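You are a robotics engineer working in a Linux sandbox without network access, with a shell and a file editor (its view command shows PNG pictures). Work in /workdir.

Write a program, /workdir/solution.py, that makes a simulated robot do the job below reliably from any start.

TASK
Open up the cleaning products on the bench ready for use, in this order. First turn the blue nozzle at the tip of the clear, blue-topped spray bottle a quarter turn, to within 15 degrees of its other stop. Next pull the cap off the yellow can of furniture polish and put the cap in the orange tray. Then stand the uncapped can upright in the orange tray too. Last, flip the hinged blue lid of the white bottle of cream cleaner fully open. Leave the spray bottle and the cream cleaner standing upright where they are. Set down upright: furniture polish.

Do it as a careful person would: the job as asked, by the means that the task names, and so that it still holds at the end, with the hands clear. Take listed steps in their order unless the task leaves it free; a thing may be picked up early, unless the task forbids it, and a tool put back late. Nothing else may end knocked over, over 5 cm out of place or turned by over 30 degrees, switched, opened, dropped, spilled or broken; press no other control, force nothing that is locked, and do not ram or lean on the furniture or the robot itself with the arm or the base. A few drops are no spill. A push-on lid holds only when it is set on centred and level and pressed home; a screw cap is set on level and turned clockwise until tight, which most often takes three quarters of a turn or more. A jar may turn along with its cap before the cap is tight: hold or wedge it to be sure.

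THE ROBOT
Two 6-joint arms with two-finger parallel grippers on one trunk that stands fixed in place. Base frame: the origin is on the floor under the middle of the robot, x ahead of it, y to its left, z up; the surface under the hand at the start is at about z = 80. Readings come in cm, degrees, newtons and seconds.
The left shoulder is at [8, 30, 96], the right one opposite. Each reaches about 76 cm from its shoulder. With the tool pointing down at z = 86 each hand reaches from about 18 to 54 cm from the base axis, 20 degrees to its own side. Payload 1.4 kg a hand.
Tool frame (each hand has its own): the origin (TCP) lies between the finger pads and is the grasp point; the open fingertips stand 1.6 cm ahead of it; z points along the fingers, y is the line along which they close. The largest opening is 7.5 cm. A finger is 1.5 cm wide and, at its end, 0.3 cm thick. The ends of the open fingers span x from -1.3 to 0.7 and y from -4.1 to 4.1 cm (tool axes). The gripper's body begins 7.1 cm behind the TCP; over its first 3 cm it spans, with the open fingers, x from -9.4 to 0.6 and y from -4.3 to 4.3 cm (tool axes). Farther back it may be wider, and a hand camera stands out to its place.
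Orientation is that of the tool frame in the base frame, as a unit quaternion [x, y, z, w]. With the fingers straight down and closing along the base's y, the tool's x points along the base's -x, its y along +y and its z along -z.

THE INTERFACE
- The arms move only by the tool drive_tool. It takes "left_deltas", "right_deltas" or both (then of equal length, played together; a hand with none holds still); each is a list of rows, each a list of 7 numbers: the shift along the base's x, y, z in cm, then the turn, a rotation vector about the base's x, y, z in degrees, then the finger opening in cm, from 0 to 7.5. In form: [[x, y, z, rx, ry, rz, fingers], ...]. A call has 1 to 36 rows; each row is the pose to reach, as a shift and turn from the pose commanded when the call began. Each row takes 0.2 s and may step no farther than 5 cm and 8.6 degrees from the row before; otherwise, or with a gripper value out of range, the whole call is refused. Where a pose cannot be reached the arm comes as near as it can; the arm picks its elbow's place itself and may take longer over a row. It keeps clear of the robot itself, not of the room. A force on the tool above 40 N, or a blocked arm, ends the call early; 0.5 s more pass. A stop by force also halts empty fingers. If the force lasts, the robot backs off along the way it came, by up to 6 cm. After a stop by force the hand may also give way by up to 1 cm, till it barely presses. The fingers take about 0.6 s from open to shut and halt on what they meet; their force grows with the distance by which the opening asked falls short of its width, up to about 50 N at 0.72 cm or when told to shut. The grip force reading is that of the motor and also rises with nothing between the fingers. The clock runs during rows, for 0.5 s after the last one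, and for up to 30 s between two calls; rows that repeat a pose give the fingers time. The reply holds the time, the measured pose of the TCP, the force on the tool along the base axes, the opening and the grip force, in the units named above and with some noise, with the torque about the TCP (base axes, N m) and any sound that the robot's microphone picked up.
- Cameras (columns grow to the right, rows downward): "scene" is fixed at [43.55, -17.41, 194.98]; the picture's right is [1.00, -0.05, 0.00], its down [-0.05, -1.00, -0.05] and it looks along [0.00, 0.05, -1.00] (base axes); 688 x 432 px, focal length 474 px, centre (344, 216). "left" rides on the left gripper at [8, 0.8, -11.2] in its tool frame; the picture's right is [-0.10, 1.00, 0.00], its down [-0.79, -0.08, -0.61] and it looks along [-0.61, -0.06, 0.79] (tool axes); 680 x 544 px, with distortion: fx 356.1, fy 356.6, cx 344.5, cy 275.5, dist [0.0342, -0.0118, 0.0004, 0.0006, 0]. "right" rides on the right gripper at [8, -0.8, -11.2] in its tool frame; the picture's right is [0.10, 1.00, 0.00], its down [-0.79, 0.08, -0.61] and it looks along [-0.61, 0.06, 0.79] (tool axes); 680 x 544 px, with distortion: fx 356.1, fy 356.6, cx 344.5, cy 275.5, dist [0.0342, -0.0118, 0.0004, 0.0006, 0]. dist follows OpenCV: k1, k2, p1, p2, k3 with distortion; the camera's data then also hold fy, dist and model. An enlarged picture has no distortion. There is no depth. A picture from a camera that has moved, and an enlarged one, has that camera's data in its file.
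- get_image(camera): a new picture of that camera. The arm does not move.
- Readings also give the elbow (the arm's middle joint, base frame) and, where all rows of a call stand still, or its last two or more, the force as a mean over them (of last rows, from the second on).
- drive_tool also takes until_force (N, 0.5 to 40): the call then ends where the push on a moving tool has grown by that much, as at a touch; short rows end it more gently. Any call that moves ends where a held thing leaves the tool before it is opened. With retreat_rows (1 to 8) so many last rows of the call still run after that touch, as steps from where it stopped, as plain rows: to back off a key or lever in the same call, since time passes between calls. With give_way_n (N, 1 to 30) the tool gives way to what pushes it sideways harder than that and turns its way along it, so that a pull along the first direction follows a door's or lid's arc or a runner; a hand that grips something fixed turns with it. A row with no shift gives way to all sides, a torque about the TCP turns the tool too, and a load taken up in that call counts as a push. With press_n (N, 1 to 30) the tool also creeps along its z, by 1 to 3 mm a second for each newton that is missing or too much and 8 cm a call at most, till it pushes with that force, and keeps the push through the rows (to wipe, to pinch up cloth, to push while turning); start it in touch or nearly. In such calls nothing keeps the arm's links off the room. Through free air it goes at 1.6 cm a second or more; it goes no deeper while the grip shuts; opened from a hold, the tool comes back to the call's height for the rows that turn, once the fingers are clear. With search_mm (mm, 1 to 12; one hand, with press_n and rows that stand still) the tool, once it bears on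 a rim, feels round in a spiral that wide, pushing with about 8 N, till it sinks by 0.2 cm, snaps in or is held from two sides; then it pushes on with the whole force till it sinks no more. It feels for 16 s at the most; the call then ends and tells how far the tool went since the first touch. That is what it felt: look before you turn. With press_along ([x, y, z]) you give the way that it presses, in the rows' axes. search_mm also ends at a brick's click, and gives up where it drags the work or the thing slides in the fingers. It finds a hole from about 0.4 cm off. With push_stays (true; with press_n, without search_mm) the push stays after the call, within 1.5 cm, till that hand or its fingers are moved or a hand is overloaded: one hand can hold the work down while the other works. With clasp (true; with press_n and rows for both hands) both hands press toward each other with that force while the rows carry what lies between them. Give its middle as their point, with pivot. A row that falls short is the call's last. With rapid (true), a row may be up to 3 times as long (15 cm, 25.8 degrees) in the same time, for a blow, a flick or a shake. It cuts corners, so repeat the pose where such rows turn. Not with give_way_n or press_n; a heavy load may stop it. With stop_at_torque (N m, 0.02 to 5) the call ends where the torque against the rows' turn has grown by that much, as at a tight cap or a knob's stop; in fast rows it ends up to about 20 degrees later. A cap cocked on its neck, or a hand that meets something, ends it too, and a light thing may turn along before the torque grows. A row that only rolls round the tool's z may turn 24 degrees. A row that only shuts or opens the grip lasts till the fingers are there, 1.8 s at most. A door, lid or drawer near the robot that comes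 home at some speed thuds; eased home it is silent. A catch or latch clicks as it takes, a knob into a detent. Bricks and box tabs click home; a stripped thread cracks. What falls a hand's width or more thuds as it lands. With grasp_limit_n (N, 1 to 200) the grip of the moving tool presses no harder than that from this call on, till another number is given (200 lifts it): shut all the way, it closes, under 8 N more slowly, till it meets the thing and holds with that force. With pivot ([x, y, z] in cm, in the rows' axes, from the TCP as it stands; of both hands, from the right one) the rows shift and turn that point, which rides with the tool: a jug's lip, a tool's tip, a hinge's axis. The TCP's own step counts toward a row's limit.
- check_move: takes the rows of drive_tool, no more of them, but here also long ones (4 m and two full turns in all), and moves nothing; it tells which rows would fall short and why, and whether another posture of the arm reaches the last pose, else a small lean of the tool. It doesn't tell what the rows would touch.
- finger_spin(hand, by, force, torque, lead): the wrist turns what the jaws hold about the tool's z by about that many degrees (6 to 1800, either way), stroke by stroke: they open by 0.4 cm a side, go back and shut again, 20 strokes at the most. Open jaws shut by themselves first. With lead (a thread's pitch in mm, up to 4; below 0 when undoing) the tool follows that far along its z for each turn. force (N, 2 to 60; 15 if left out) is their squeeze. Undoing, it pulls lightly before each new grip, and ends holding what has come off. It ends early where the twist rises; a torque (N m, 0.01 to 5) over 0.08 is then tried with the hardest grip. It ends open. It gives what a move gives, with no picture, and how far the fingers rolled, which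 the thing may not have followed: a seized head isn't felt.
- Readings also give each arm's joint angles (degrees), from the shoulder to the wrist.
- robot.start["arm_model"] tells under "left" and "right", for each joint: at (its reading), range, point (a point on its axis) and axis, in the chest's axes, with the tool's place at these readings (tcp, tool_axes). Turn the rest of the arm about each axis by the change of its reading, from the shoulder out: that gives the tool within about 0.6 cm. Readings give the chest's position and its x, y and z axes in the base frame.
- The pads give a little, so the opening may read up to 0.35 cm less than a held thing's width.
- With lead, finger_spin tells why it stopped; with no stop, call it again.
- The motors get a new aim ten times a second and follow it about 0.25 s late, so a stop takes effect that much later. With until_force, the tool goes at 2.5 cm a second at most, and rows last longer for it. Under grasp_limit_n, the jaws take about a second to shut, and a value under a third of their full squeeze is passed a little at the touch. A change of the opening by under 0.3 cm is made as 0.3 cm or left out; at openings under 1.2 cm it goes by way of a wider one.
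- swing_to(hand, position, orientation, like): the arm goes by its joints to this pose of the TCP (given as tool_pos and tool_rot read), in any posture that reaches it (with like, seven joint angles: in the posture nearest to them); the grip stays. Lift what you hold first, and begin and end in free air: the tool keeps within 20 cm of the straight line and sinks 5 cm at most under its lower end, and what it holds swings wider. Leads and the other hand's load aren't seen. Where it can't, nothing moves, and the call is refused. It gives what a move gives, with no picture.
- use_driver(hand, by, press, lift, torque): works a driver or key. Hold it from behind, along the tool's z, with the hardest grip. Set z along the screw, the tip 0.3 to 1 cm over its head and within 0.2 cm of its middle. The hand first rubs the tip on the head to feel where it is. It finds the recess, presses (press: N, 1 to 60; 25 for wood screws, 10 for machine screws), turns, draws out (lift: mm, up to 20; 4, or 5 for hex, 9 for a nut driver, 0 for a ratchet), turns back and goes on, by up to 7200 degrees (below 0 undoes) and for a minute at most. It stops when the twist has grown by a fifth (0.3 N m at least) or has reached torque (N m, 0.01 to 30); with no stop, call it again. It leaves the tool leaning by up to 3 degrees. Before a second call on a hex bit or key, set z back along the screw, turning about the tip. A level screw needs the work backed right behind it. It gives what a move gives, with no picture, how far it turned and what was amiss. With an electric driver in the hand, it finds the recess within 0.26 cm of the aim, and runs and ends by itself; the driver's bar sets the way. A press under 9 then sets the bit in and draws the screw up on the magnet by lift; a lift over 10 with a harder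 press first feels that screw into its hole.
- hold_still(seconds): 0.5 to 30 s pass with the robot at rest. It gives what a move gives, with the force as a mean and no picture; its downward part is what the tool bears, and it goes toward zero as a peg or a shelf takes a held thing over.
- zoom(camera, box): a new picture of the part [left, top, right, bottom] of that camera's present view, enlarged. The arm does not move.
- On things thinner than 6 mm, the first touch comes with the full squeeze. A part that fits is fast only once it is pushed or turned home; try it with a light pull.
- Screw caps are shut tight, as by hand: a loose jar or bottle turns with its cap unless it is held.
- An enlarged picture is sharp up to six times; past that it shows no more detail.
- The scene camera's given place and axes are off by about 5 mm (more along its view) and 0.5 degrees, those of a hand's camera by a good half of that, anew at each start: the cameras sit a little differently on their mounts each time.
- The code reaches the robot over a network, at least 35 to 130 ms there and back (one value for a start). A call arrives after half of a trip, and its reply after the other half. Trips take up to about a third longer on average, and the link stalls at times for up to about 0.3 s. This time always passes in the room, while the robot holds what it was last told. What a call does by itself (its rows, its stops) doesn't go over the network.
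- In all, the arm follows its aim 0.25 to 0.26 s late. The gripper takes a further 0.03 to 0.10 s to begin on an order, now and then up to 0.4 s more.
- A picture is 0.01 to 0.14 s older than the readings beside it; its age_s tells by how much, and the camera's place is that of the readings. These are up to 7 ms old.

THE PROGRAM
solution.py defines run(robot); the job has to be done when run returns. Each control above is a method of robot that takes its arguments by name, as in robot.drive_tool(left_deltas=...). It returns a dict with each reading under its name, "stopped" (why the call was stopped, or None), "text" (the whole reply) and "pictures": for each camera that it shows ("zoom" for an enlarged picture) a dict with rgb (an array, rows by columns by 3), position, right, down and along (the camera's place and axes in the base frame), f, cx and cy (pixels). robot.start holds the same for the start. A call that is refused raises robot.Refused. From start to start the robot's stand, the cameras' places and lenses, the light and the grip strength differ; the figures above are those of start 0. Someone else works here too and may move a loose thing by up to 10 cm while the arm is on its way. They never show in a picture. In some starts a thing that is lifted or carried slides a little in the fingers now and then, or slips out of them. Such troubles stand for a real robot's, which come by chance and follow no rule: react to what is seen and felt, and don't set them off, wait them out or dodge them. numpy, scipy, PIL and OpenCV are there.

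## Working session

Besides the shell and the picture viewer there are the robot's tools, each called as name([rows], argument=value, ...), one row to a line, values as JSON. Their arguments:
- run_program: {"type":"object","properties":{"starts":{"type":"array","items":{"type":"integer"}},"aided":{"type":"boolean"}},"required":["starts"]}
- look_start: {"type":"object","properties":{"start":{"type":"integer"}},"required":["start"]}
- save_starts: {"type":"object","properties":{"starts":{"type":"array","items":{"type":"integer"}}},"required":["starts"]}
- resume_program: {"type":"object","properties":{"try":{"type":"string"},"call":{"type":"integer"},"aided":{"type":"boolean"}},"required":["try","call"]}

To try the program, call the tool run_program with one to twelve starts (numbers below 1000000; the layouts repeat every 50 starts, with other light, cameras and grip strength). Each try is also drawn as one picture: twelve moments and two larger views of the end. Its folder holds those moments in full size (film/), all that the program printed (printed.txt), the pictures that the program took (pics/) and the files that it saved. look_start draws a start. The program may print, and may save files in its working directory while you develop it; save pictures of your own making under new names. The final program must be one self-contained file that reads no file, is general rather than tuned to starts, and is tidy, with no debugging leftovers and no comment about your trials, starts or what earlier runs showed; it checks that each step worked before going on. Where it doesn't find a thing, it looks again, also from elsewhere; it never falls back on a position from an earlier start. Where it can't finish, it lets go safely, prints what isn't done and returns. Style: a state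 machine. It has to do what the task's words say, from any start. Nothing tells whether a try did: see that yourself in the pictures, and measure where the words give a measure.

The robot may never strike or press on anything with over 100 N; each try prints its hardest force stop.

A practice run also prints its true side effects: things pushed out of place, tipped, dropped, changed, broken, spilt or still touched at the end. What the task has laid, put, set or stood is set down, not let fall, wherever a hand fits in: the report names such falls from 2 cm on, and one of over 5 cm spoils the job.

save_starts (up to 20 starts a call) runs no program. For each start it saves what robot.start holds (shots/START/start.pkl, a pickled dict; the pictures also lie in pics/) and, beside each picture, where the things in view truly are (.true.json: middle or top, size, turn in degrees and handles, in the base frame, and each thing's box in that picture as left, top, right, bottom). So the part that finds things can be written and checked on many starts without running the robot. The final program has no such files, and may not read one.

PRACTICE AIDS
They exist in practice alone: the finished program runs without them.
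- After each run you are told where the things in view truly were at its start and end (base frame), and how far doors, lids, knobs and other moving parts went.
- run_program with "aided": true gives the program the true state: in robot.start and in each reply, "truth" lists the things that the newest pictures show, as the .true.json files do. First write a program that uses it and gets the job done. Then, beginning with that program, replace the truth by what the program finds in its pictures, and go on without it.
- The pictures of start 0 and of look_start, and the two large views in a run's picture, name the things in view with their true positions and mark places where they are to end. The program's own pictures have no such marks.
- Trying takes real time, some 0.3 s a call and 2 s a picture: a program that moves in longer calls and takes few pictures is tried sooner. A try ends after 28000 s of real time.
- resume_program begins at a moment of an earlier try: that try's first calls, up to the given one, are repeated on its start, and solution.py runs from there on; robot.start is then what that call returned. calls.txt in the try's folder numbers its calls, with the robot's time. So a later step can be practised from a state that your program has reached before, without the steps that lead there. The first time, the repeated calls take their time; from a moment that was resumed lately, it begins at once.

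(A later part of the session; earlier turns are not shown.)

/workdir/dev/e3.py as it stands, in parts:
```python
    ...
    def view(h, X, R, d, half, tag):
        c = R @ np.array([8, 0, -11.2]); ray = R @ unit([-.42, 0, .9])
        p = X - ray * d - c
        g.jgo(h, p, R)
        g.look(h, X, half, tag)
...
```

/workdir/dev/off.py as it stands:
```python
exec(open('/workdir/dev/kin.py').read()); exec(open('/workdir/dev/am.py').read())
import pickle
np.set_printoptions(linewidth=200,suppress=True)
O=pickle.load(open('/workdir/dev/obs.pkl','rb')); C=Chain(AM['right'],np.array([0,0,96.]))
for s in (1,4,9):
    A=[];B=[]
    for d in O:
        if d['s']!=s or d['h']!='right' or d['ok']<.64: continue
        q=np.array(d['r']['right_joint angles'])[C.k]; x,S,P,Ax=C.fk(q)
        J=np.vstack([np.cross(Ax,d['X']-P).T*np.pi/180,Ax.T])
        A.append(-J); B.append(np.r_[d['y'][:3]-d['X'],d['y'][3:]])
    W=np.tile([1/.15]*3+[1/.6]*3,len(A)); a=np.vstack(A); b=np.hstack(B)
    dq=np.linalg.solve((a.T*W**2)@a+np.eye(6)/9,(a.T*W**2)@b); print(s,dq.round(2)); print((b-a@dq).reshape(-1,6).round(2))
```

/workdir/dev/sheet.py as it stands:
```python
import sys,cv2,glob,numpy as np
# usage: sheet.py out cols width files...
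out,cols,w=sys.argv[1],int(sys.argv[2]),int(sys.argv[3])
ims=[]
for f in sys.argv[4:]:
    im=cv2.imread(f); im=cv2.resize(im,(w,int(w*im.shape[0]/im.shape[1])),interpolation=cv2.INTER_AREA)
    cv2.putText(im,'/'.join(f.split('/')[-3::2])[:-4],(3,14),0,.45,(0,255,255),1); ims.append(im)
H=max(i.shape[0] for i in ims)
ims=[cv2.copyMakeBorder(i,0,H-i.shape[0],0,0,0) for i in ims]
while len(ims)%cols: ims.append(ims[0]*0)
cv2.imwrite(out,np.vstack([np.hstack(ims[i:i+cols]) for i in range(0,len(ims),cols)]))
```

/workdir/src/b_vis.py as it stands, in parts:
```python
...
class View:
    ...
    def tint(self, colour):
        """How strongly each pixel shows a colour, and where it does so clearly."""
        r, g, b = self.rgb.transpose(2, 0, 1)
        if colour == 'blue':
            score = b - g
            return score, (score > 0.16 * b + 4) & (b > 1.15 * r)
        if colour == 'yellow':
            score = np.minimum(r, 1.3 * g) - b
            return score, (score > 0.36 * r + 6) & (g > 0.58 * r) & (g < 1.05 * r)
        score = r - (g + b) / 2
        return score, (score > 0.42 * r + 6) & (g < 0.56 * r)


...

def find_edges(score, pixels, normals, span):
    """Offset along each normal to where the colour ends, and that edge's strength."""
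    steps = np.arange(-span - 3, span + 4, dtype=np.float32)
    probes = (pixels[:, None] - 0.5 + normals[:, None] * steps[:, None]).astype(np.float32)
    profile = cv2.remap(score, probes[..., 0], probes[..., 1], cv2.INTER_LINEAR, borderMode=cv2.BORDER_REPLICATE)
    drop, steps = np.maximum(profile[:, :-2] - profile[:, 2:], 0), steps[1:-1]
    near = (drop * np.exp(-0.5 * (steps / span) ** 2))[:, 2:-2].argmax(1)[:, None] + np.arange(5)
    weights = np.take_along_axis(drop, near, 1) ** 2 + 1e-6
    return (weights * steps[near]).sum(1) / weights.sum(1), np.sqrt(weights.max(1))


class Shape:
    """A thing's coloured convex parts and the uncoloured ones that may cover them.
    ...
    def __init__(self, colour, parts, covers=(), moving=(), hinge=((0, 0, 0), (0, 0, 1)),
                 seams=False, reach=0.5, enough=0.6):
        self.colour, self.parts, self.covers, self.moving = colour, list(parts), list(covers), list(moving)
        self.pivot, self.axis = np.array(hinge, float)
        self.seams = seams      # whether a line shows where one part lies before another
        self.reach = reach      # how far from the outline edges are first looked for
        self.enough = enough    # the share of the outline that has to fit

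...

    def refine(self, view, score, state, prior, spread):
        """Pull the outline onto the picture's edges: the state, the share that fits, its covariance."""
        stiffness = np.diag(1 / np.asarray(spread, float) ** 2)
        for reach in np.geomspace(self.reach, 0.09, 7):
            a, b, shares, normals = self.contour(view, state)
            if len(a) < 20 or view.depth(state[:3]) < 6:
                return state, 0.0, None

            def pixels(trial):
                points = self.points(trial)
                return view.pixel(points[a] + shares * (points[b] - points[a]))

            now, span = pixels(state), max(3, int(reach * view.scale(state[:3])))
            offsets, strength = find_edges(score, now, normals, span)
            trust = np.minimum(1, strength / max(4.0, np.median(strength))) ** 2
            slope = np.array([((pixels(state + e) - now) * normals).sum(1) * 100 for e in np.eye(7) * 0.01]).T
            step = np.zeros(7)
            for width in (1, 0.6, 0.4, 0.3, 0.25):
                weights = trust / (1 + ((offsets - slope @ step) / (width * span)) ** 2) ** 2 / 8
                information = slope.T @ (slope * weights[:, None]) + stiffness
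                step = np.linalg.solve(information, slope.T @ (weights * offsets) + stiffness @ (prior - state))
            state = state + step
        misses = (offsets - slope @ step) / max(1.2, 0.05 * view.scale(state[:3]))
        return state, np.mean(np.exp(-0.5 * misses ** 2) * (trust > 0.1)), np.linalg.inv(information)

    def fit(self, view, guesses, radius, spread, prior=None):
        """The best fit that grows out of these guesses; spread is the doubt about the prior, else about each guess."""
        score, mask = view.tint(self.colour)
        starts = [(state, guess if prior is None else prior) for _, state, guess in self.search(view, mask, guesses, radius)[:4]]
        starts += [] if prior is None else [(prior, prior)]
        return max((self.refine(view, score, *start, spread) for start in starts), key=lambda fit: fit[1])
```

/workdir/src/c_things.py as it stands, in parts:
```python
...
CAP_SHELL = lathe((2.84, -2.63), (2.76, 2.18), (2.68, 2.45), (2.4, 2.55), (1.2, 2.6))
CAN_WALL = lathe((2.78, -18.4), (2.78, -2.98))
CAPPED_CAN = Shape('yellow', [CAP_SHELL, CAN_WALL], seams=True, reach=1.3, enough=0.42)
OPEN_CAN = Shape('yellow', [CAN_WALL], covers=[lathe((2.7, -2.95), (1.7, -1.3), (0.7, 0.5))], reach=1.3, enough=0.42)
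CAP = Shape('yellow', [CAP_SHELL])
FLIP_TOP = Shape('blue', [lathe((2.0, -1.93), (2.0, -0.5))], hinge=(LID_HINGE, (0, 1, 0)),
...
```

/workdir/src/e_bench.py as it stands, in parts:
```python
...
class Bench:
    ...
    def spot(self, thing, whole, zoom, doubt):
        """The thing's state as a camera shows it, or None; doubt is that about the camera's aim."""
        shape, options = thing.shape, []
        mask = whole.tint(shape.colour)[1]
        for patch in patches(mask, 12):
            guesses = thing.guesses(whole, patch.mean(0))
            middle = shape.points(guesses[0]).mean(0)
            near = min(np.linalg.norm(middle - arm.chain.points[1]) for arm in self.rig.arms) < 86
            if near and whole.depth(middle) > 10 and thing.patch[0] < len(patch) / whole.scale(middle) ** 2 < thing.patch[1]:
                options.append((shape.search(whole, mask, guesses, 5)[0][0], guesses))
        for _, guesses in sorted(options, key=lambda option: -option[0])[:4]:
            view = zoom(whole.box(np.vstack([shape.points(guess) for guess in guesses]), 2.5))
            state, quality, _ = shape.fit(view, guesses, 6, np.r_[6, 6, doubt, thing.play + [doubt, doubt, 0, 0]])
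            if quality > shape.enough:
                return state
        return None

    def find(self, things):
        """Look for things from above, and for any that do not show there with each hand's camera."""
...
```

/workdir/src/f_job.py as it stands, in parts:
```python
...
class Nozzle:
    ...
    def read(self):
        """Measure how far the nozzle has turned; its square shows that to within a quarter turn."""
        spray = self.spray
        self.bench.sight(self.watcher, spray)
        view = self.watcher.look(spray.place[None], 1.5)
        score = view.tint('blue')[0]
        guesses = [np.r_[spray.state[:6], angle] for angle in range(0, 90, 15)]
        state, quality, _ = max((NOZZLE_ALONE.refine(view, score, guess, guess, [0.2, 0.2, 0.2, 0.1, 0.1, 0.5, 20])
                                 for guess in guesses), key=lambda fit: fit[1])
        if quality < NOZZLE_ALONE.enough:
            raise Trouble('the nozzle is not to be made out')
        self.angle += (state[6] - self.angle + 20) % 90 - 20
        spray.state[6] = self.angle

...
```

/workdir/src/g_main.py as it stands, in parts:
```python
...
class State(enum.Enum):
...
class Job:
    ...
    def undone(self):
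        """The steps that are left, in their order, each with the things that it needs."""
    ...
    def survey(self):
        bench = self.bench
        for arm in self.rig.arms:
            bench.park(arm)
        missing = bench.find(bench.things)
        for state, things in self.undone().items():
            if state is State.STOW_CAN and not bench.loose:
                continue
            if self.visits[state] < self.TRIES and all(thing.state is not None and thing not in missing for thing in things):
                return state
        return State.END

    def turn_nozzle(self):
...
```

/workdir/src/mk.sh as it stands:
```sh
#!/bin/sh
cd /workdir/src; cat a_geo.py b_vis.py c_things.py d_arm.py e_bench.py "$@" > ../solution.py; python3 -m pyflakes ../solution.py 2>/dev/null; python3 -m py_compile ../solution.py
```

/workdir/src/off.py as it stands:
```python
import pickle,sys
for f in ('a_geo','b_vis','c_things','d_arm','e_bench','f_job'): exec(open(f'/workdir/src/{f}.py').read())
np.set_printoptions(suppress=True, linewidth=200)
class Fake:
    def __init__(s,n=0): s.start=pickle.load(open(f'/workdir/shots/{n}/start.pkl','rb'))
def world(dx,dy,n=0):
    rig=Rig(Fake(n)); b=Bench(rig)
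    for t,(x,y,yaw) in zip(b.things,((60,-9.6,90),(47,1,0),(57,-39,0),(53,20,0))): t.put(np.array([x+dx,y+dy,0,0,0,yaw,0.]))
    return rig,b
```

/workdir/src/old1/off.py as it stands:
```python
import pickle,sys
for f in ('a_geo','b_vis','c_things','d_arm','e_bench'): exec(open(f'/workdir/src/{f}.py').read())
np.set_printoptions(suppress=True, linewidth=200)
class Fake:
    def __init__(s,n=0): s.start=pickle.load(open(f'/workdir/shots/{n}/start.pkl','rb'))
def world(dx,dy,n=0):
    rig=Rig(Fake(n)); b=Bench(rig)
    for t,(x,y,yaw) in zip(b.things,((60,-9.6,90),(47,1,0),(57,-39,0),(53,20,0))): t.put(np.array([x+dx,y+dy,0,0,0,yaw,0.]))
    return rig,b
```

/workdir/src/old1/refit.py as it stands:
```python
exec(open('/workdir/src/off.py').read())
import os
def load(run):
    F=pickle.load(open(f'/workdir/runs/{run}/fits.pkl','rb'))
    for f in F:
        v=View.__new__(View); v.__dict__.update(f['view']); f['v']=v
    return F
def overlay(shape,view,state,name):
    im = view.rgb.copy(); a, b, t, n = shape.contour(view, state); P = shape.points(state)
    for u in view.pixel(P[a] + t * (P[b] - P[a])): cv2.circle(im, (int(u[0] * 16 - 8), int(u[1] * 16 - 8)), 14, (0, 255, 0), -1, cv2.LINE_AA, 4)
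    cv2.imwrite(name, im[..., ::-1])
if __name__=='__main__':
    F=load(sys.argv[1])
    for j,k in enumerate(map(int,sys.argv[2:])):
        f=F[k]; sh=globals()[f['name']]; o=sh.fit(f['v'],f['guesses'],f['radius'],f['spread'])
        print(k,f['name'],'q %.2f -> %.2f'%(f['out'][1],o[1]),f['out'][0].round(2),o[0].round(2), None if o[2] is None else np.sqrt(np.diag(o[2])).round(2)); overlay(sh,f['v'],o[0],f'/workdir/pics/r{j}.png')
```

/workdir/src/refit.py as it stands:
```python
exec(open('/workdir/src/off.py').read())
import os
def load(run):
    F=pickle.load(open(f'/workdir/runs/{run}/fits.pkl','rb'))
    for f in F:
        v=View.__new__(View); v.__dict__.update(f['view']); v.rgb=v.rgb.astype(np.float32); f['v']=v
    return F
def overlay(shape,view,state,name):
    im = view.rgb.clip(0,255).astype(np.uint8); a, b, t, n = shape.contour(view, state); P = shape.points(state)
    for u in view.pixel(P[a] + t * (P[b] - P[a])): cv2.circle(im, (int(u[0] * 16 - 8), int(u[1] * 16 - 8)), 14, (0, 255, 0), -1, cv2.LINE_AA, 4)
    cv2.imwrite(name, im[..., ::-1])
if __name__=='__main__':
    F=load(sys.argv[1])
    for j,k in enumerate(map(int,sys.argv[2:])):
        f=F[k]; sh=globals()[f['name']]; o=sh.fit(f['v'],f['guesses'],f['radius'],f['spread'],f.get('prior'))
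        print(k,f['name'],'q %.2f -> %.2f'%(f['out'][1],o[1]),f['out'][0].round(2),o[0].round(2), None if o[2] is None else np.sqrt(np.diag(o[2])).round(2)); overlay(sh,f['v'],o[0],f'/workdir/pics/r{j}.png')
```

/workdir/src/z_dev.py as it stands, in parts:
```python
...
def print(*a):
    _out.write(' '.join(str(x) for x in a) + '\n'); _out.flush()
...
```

View /workdir/runs/026_start1/film.png

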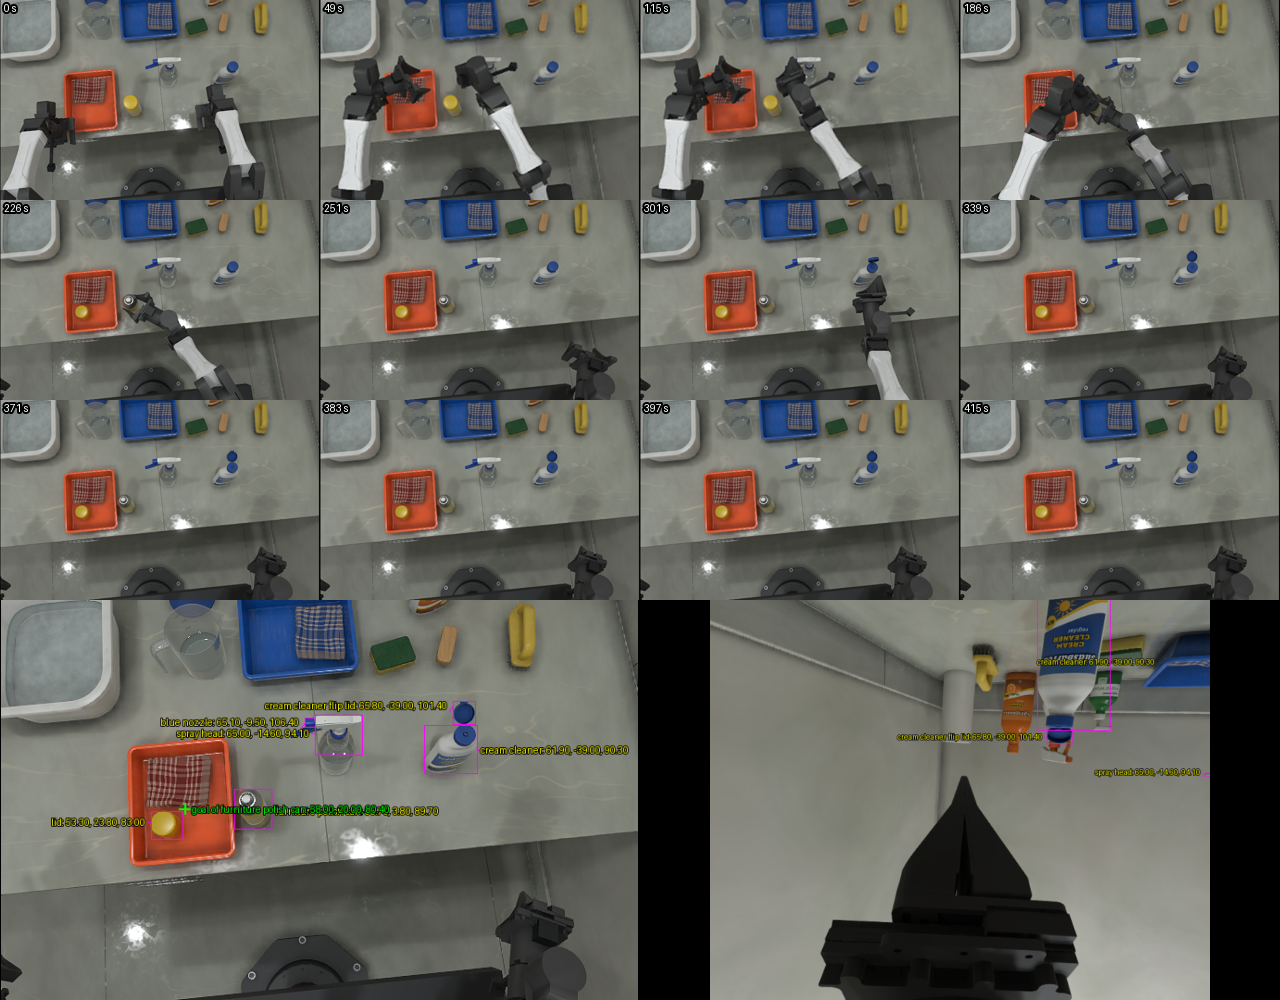

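```bash
cd /workdir; R=runs/026_start1; python3 dev/sheet.py pics/s.png 3 500 $R/fit65.jpg $R/fit69.jpg $R/fit56.jpg $R/fit63.jpg $R/fit64.jpg $R/fit76.jpg $R/fit73.jpg $R/fit82.jpg $R/fit80.jpg
```

```text
(no output)
```

View /workdir/pics/s.png

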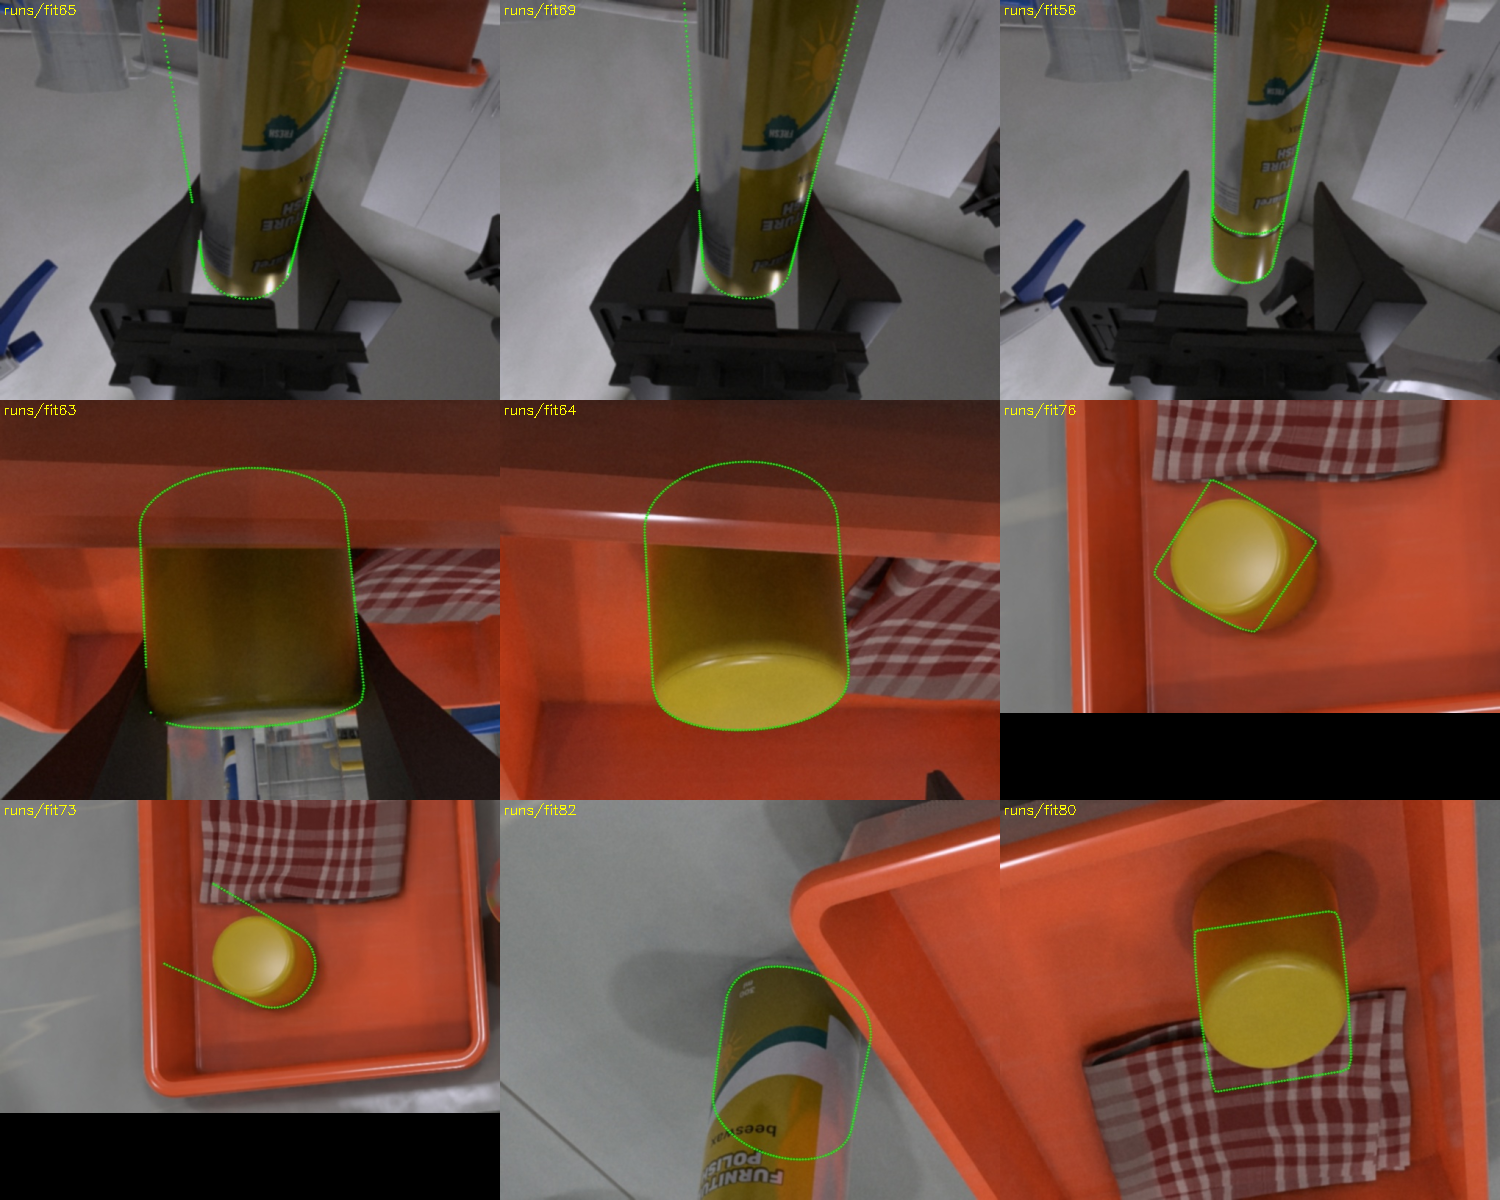

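```bash
cd /workdir/src; cat > t7.py <<'E'
exec(open('refit.py').read().split("if __name__")[0])
F=load('026_start1')
tiles=[]
for k in (65,56,63,76,80,82,73,48):
    v=F[k]['v']; r,g,b=v.rgb.transpose(2,0,1)
    s=np.maximum(g-1.6*b,0)/(g+8)
    im=np.dstack([np.clip(s*300,0,255)]*3).astype(np.uint8)
    tiles.append(cv2.resize(im,(400,320)))
cv2.imwrite('/workdir/pics/s.png',np.vstack([np.hstack(tiles[:4]),np.hstack(tiles[4:])]))
v=F[80]['v']
for p in ((380,370),(370,200),(360,130),(150,250),(480,120),(600,200),(300,480)): print(p, v.rgb[p[1],p[0]].round())
v=F[76]['v']
for p in ((310,210),(350,240),(410,270),(500,300),(150,200),(430,290)): print(p, v.rgb[p[1],p[0]].round())
E
python3 t7.py
```

```text
(380, 370) [98. 58. 55.]
(370, 200) [108.  62.   2.]
(360, 130) [98. 42.  3.]
(150, 250) [172.  69.  42.]
(480, 120) [109.  44.  30.]
(600, 200) [157.  51.  23.]
(300, 480) [128. 101.  99.]
(310, 210) [172. 148.  68.]
(350, 240) [200. 180. 138.]
(410, 270) [136.  64.   9.]
(500, 300) [186.  75.  45.]
(150, 200) [137.  42.  16.]
(430, 290) [133.  51.  25.]
```

View /workdir/pics/s.png

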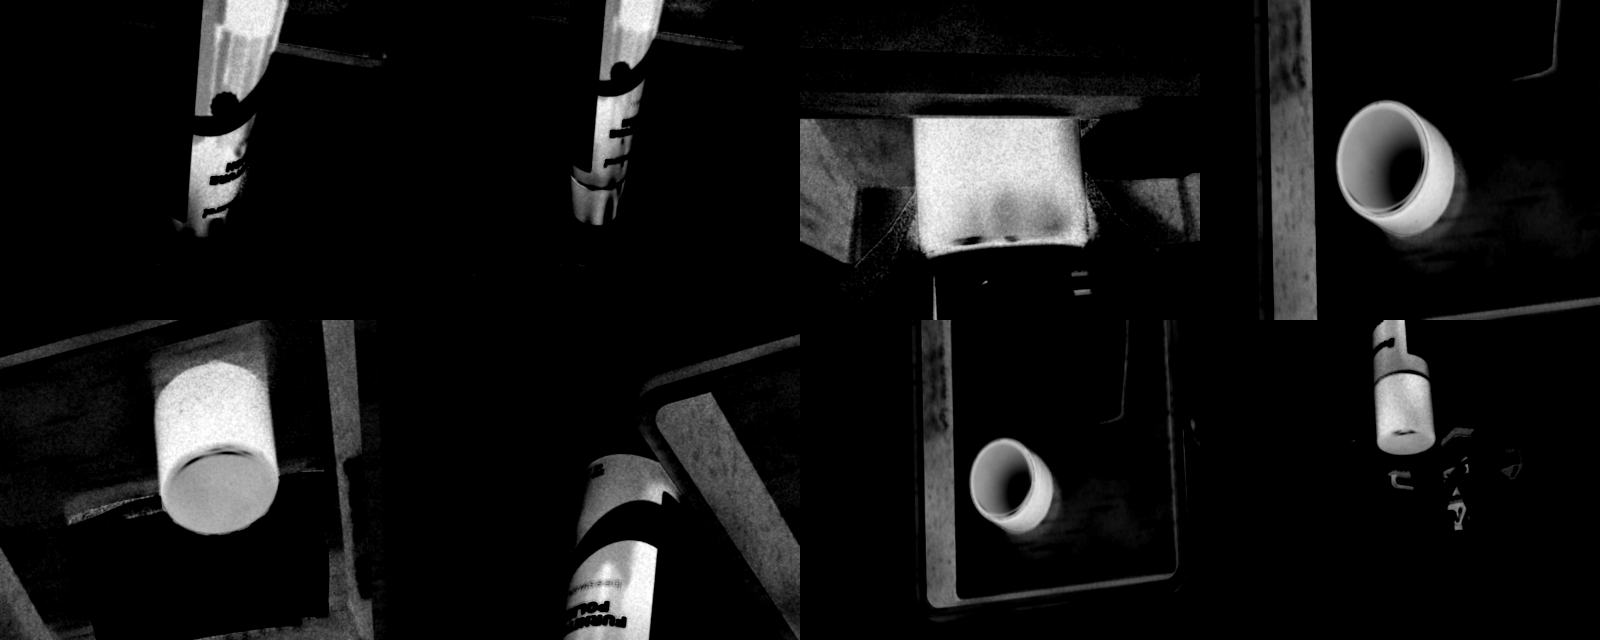

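```bash
cd /workdir/src; python3 - <<'E'
s=open('b_vis.py').read()
s=s.replace("""            score = np.minimum(r, 1.3 * g) - b
            return score, (score > 0.36 * r + 6) & (g > 0.58 * r) & (g < 1.05 * r)
""","""            score = 1.5 * np.maximum(np.minimum(g, r) - b - 0.24 * np.abs(r - b), 0)
            return score, (score > 0.16 * r + 4) & (g < 1.05 * r)
""")
open('b_vis.py','w').write(s)
E
cat > t7.py <<'E'
exec(open('refit.py').read().split("if __name__")[0])
F=load('026_start1')
tiles=[]
for k in (65,56,63,76,80,82,73,48):
    v=F[k]['v']; s,m=v.tint('yellow')
    im=np.dstack([np.clip(s*3,0,255)]*3).astype(np.uint8); im[m,2]=np.maximum(im[m,2],160)
    tiles.append(cv2.resize(im,(400,320)))
cv2.imwrite('/workdir/pics/s.png',np.vstack([np.hstack(tiles[:4]),np.hstack(tiles[4:])]))
E
python3 t7.py; python3 refit.py 026_start1 2 48 54 55 56 57 59 60 63 64 65 66 69 70 73 76 80 82
```

```text
2 CAPPED_CAN q 0.68 -> 0.69 [52.78  0.64 98.96 -0.22 -0.24 -0.    0.  ] [52.78  0.64 98.93 -0.22 -0.23  0.    0.  ] [0.06 0.03 0.24 0.15 0.14 0.01 0.01]
48 CAPPED_CAN q 0.83 -> 0.84 [52.79  0.52 98.83 -0.6  -0.83 -0.    0.  ] [52.81  0.48 98.81 -0.64 -0.85  0.18  0.  ] [0.07 0.1  0.07 1.4  0.83 3.67 0.01]
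54 CAPPED_CAN q 0.63 -> 0.62 [52.29  1.16 99.34  0.27 -0.72 -0.    0.  ] [52.34  1.25 99.39  0.37 -0.78 -0.03  0.  ] [0.13 0.21 0.19 1.47 0.65 3.96 0.01]
55 CAPPED_CAN q 0.59 -> 0.58 [52.67  0.81 99.38  0.14 -0.13 -0.    0.  ] [52.7   0.87 99.42  0.08 -0.14  0.07  0.  ] [0.08 0.12 0.14 0.74 0.38 2.46 0.01]
56 CAPPED_CAN q 0.55 -> 0.55 [52.64  0.75 99.28  0.21 -0.18 -0.    0.  ] [52.66  0.81 99.33  0.18 -0.21 -0.04  0.  ] [0.07 0.11 0.16 0.73 0.33 2.45 0.01]
57 CAPPED_CAN q 0.85 -> 0.85 [52.71  0.66 98.92 -0.29 -0.72 -0.    0.  ] [52.73  0.61 98.89 -0.41 -0.87  0.06  0.  ] [0.07 0.11 0.08 1.48 1.14 3.77 0.01]
59 CAPPED_CAN q 0.81 -> 0.78 [52.7   0.65 99.12 -0.21 -0.3  -0.    0.  ] [52.72  0.61 99.1  -0.2  -0.39 -0.1   0.  ] [0.04 0.07 0.04 0.73 0.62 2.45 0.01]
60 CAP q 0.93 -> 0.92 [ 52.88   0.53 106.73  -1.39  -2.7    0.     0.  ] [ 52.89   0.51 106.73  -1.48  -2.73   1.47   0.  ] [0.02 0.03 0.01 0.35 0.3  3.75 0.01]
63 CAP q 0.59 -> 0.58 [53.67 23.69 84.27 -1.63 -0.73 -0.63  0.  ] [53.68 23.52 84.37  1.9  -0.77  0.06  0.  ] [0.01 0.04 0.02 0.69 0.32 7.51 0.01]
64 CAP q 0.63 -> 0.62 [53.71 23.63 82.98 -1.9  -0.25  0.    0.  ] [53.72 23.56 82.95 -1.67 -0.36 -0.74  0.  ] [0.02 0.07 0.03 0.88 0.34 4.91 0.01]
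65 OPEN_CAN q 0.47 -> 0.39 [52.83  1.16 98.94 -9.64  3.31  0.    0.  ] [52.7   0.51 99.81  5.76 -1.63  0.07  0.  ] [0.13 0.21 0.26 1.04 0.56 7.23 0.01]
66 OPEN_CAN q 0.43 -> 0.40 [ 52.74   0.97 106.73  -6.28   1.5    0.     0.  ] [ 52.78   1.13 106.7   -8.35   2.06   0.32   0.  ] [0.12 0.28 0.28 4.56 1.52 7.28 0.01]
69 OPEN_CAN q 0.50 -> 0.44 [ 53.94   1.87 106.16   1.84  -0.91   0.     0.  ] [ 53.95   1.92 106.16   1.38  -0.87   0.02   0.  ] [0.07 0.26 0.3  4.34 0.81 6.96 0.01]
70 OPEN_CAN q 0.48 -> 0.40 [ 54.02   2.01 100.7   -0.33   0.17   0.     0.  ] [ 54.03   2.   100.85   0.88  -0.05   0.56   0.  ] [0.08 0.25 0.27 3.63 0.71 7.03 0.01]
73 OPEN_CAN q 0.58 -> 0.58 [54.35 24.28 99.01 -2.77  0.7  -0.    0.  ] [54.23 23.88 98.98 -1.48  0.31 -0.    0.  ] [0.99 1.48 0.29 4.86 3.26 0.01 0.01]
76 CAP q 0.39 -> 0.85 [ 54.54  24.05  82.85 -56.76 -75.63  -0.     0.  ] [54.26 23.64 82.6  -0.09 -0.66 -0.    0.  ] [0.06 0.08 0.28 0.91 0.79 0.01 0.01]
80 CAP q 0.59 -> 0.81 [ 53.71  24.44  84.57 -87.59   6.97   0.     0.  ] [53.9  24.35 82.55  1.31 -0.01  0.    0.  ] [0.13 0.02 0.12 0.51 1.96 0.01 0.01]
82 CAP q 0.55 -> 0.45 [ 53.37   5.09  83.23 -59.47 -77.05  -0.     0.  ] [ 55.38   3.49  81.26 -50.97 -65.92   0.     0.  ] [0.35 0.27 0.43 2.98 3.33 0.01 0.01]
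```

View /workdir/pics/s.png

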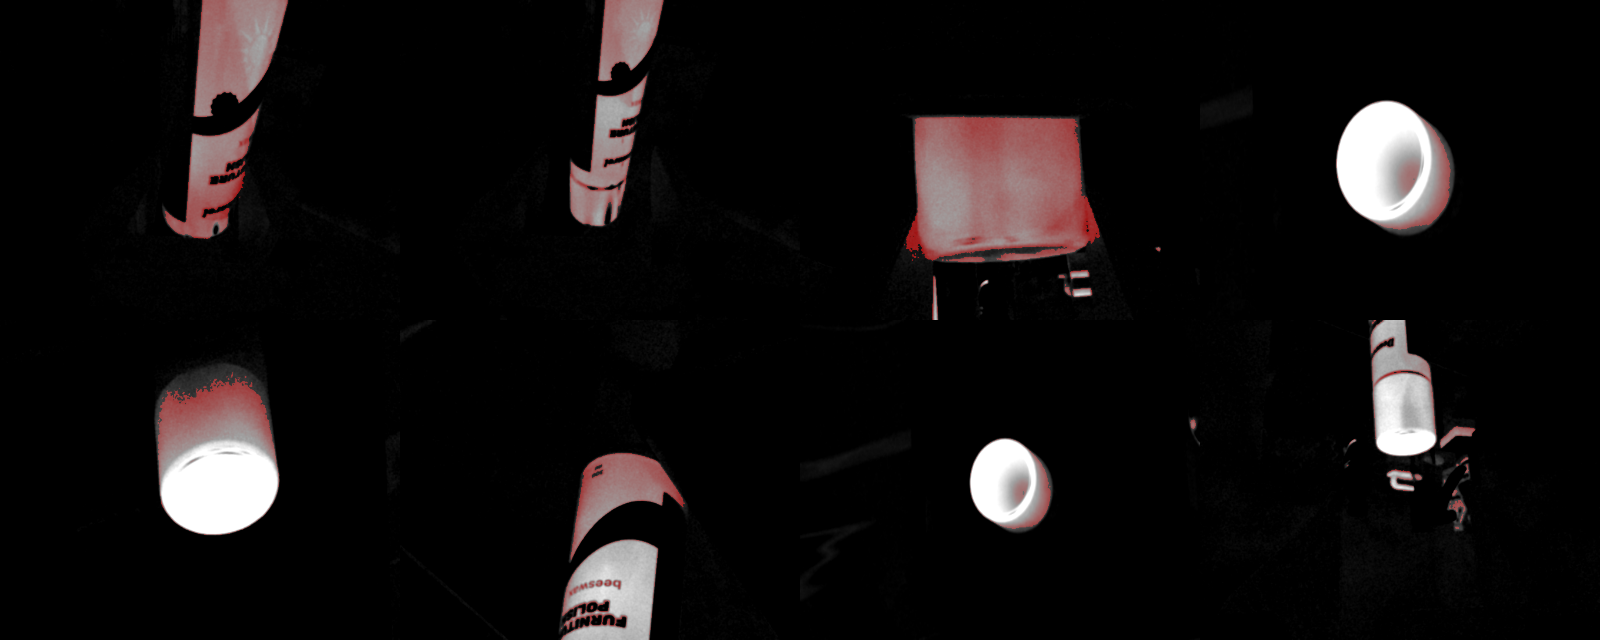

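```bash
cd /workdir/src; python3 - <<'E'
s=open('b_vis.py').read()
s=s.replace('''def find_edges(score, pixels, normals, span):
    """Offset along each normal to where the colour ends, and that edge's strength."""''','''def find_edges(layers, pixels, normals, span):
    """Offset along each normal to where the first layer falls or the others change, and that edge's strength."""''')
s=s.replace('''    profile = cv2.remap(score, probes[..., 0], probes[..., 1], cv2.INTER_LINEAR, borderMode=cv2.BORDER_REPLICATE)
    drop, steps = np.maximum(profile[:, :-2] - profile[:, 2:], 0), steps[1:-1]
''','''    profile = cv2.remap(layers, probes[..., 0], probes[..., 1], cv2.INTER_LINEAR, borderMode=cv2.BORDER_REPLICATE)
    change, steps = profile[:, :-2] - profile[:, 2:], steps[1:-1]
    drop = np.maximum(change[..., 0], 0) + np.linalg.norm(change[..., 1:], axis=2)
''')
s=s.replace("seams=False, reach=0.5, enough=0.6):","seams=False, plain=0.0, reach=0.5, enough=0.6):")
s=s.replace("""        self.reach = reach ""","""        self.plain = plain      # how much edges of any colour count
        self.reach = reach """)
s=s.replace("""    def refine(self, view, score, state, prior, spread):""","""    def refine(self, view, state, prior, spread):""")
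s=s.replace("""        stiffness = np.diag(1 / np.asarray(spread, float) ** 2)
""","""        stiffness = np.diag(1 / np.asarray(spread, float) ** 2)
        layers = np.dstack([view.tint(self.colour)[0], self.plain * view.rgb]).astype(np.float32)
""")
s=s.replace("find_edges(score, now, normals, span)","find_edges(layers, now, normals, span)")
s=s.replace("""        score, mask = view.tint(self.colour)
        starts""","""        mask = view.tint(self.colour)[1]
        starts""")
s=s.replace("self.refine(view, score, *start, spread)","self.refine(view, *start, spread)")
open('b_vis.py','w').write(s)
s=open('f_job.py').read()
s=s.replace("""        score = view.tint('blue')[0]
""","").replace("refine(view, score, guess","refine(view, guess")
open('f_job.py','w').write(s)
E
cat > t7.py <<'E'
exec(open('refit.py').read().split("if __name__")[0])
F=load('026_start1')
for plain,reach in ((0,1.3),(0.3,1.3),(0.6,1.3),(1.5,1.3),(0.6,.5),(1.5,.5)):
  print(plain,reach)
  for j,k in enumerate((2,48,54,56,59,65,66,69,70,73,98)):
    f=F[k]; sh=globals()[f['name']]; sh.plain=plain; sh.reach=reach; o=sh.fit(f['v'],f['guesses'],f['radius'],f['spread'],f.get('prior'))
    print('  ',k,'q %.2f'%(o[1]),o[0][:5].round(1), end='\n' if j%3==2 else '')
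  print()
E
python3 t7.py
```

```text
0 1.3
   2 q 0.69 [52.8  0.6 98.9 -0.2 -0.2]   48 q 0.84 [52.8  0.5 98.8 -0.6 -0.9]   54 q 0.62 [52.3  1.3 99.4  0.4 -0.8]
   56 q 0.55 [52.7  0.8 99.3  0.2 -0.2]   59 q 0.78 [52.7  0.6 99.1 -0.2 -0.4]   65 q 0.39 [52.7  0.5 99.8  5.8 -1.6]
   66 q 0.40 [ 52.8   1.1 106.7  -8.4   2.1]   69 q 0.44 [ 53.9   1.9 106.2   1.4  -0.9]   70 q 0.40 [ 54.    2.  100.8   0.9  -0.1]
   73 q 0.58 [54.2 23.9 99.  -1.5  0.3]   98 q 0.48 [ 82.1 -61.6  82.8 -19.1 -80.1]
0.3 1.3
   2 q 0.78 [52.8  0.6 98.9 -0.3 -0.3]   48 q 0.85 [52.8  0.5 98.8 -0.7 -0.9]   54 q 0.68 [52.3  1.2 99.4 -0.1 -0.6]
   56 q 0.69 [52.7  0.8 99.3 -0.  -0.2]   59 q 0.76 [52.7  0.6 99.1 -0.1 -0.4]   65 q 0.67 [52.8  0.7 99.4 -0.4  0.5]
   66 q 0.66 [ 52.7   0.7 107.1   0.3  -0.7]   69 q 0.71 [ 53.9   1.7 106.3   5.7  -1.6]   70 q 0.64 [ 54.    1.8 100.9   3.9  -0.5]
   73 q 0.63 [54.4 23.9 99.  -1.7  0.8]   98 q 0.50 [ 82.  -61.6  82.8 -19.1 -80.3]
0.6 1.3
   2 q 0.80 [52.8  0.6 98.9 -0.3 -0.3]   48 q 0.85 [52.8  0.5 98.8 -0.8 -0.9]   54 q 0.73 [52.3  1.2 99.3 -0.3 -0.5]
   56 q 0.78 [52.7  0.8 99.3 -0.1 -0.2]   59 q 0.76 [52.7  0.6 99.1 -0.1 -0.4]   65 q 0.66 [52.9  0.9 99.6 -0.9  0.9]
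   66 q 0.73 [ 52.8   0.8 107.2   0.   -0.2]   69 q 0.74 [ 53.9   1.6 106.3   5.9  -1.6]   70 q 0.71 [ 54.    1.8 100.9   4.2  -0.5]
   73 q 0.64 [54.4 23.9 99.  -1.4  0.9]   98 q 0.50 [ 82.1 -61.6  82.8 -19.1 -80.3]
1.5 1.3
   2 q 0.84 [52.8  0.6 99.  -0.3 -0.3]   48 q 0.91 [52.8  0.5 98.8 -0.8 -0.9]   54 q 0.76 [52.3  1.2 99.3 -0.5 -0.4]
   56 q 0.78 [52.7  0.8 99.4 -0.1 -0.2]   59 q 0.76 [52.7  0.6 99.1 -0.1 -0.4]   65 q 0.66 [53.   0.9 99.7 -1.1  1.2]
   66 q 0.71 [ 52.8   0.8 107.2   0.   -0.2]   69 q 0.76 [ 53.9   1.6 106.3   5.9  -1.6]   70 q 0.73 [ 54.    1.8 101.    4.3  -0.5]
   73 q 0.62 [54.3 23.6 99.  -0.7  0.5]   98 q 0.49 [100.5 -64.9  82.8  32.  102.2]
0.6 0.5
   2 q 0.81 [52.8  0.6 98.9 -0.3 -0.3]   48 q 0.85 [52.8  0.5 98.8 -0.8 -0.9]   54 q 0.74 [52.3  1.2 99.3 -0.3 -0.5]
   56 q 0.78 [52.7  0.8 99.3 -0.1 -0.2]   59 q 0.75 [52.7  0.6 99.1 -0.1 -0.3]   65 q 0.69 [52.6  0.6 99.3  0.5 -0.5]
   66 q 0.55 [ 52.7   1.  106.6  -7.1   1.3]   69 q 0.73 [ 53.9   1.7 106.3   5.9  -1.6]   70 q 0.71 [ 54.    1.8 100.9   4.2  -0.6]
   73 q 0.63 [54.4 23.8 99.  -1.3  0.8]   98 q 0.48 [ 80.7 -61.4  82.8 -16.2 -87.5]
1.5 0.5
   2 q 0.84 [52.8  0.6 99.  -0.3 -0.3]   48 q 0.91 [52.8  0.5 98.8 -0.8 -0.9]   54 q 0.76 [52.3  1.2 99.3 -0.5 -0.4]
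   56 q 0.79 [52.7  0.8 99.4 -0.1 -0.2]   59 q 0.75 [52.7  0.6 99.1 -0.2 -0.3]   65 q 0.70 [52.6  0.6 99.3  0.5 -0.6]
   66 q 0.53 [ 52.6   0.9 106.6  -5.8   0.9]   69 q 0.76 [ 53.9   1.6 106.3   6.   -1.6]   70 q 0.72 [ 54.    1.8 101.    4.3  -0.5]
   73 q 0.56 [54.4 23.8 99.  -3.3  2.4]   98 q 0.48 [103.5 -65.4  82.9  16.4  89.2]
```

```bash
cd /workdir/src; python3 - <<'E'
s=open('c_things.py').read()
s=s.replace("seams=True, reach=1.3, enough=0.42)","seams=True, plain=0.6, reach=1.3, enough=0.55)")
s=s.replace("(0.7, 0.5))], reach=1.3, enough=0.42)","(0.7, 0.5))], plain=0.6, reach=1.3, enough=0.55)")
s=s.replace("CAP = Shape('yellow', [CAP_SHELL])","CAP = Shape('yellow', [CAP_SHELL], plain=0.2, enough=0.55)")
open('c_things.py','w').write(s)
s=open('g_main.py').read()
s=s.replace("""        missing = bench.find(bench.things)
        for state, things in self.undone().items():
            if state is State.STOW_CAN and not bench.loose:
                continue
            if self.visits[state] < self.TRIES and all(thing.state is not None and thing not in missing for thing in things):
                return state
        return State.END
""","""        missing = bench.find([thing for thing in bench.things if thing not in bench.loose or thing.state is None])
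        state, needed = next(iter(self.undone().items()), (State.END, []))
        for thing in set(needed) & set(missing):
            print(f'The {thing.name} is not to be found.')
            return State.END
        return state if self.visits[state] < self.TRIES else State.END
""")
open('g_main.py','w').write(s)
s=open('e_bench.py').read()
s=s.replace("np.r_[6, 6, doubt, thing.play + [doubt, doubt, 0, 0]])","np.r_[6, 6, max(doubt, 1.5), thing.play + [doubt, doubt, 0, 0]])")
open('e_bench.py','w').write(s)
E
cat > ../dev/show.sh <<'E'
#!/bin/sh
# compact log of a run dir
grep -v "^     cal\|settle [1234] \|^   T$\|scene q" "$1"/out.txt | cut -c1-${2:-150}
E
cat > ../dev/brief.py <<'E'
import sys,re,glob,subprocess
n=int(sys.argv[1]) if len(sys.argv)>1 else 1
for d in subprocess.check_output(['/workdir/dev/last.sh',str(n)],text=True).split():
    L=open(d+'/out.txt').read().split('\n'); out=[]
    for l in L:
        if l.startswith('STATE'):
            if 'SURVEY' not in l and 'PREPARE' not in l: out.append('|'+l[6:])
        elif l.startswith('  read') or l.startswith('  look'): out.append(l.split()[1])
        elif l.startswith('align') and 'True' not in l: out.append('ALIGNFAIL')
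        elif l.startswith(('Could','Not','The','Trace','  File','  STOPPED','  SAID','DEV')) or 'Error' in l:
            if 'pop' not in l: out.append('<'+l.strip()[:130]+'>')
    q={}
    for l in L:
        m=re.match(r'  fit\d+ (\w+) (left|right) q (\S+) .* d ',l)
        if m: q[m[1]]=min(q.get(m[1],1),float(m[3]))
    print(d.split('/')[-1],' '.join(out),'minq',' '.join(f'{k[:6]}:{v}' for k,v in q.items()))
E
chmod +x ../dev/show.sh; ./mk.sh f_job.py g_main.py z_dev.py
```

```text
(no output)
```

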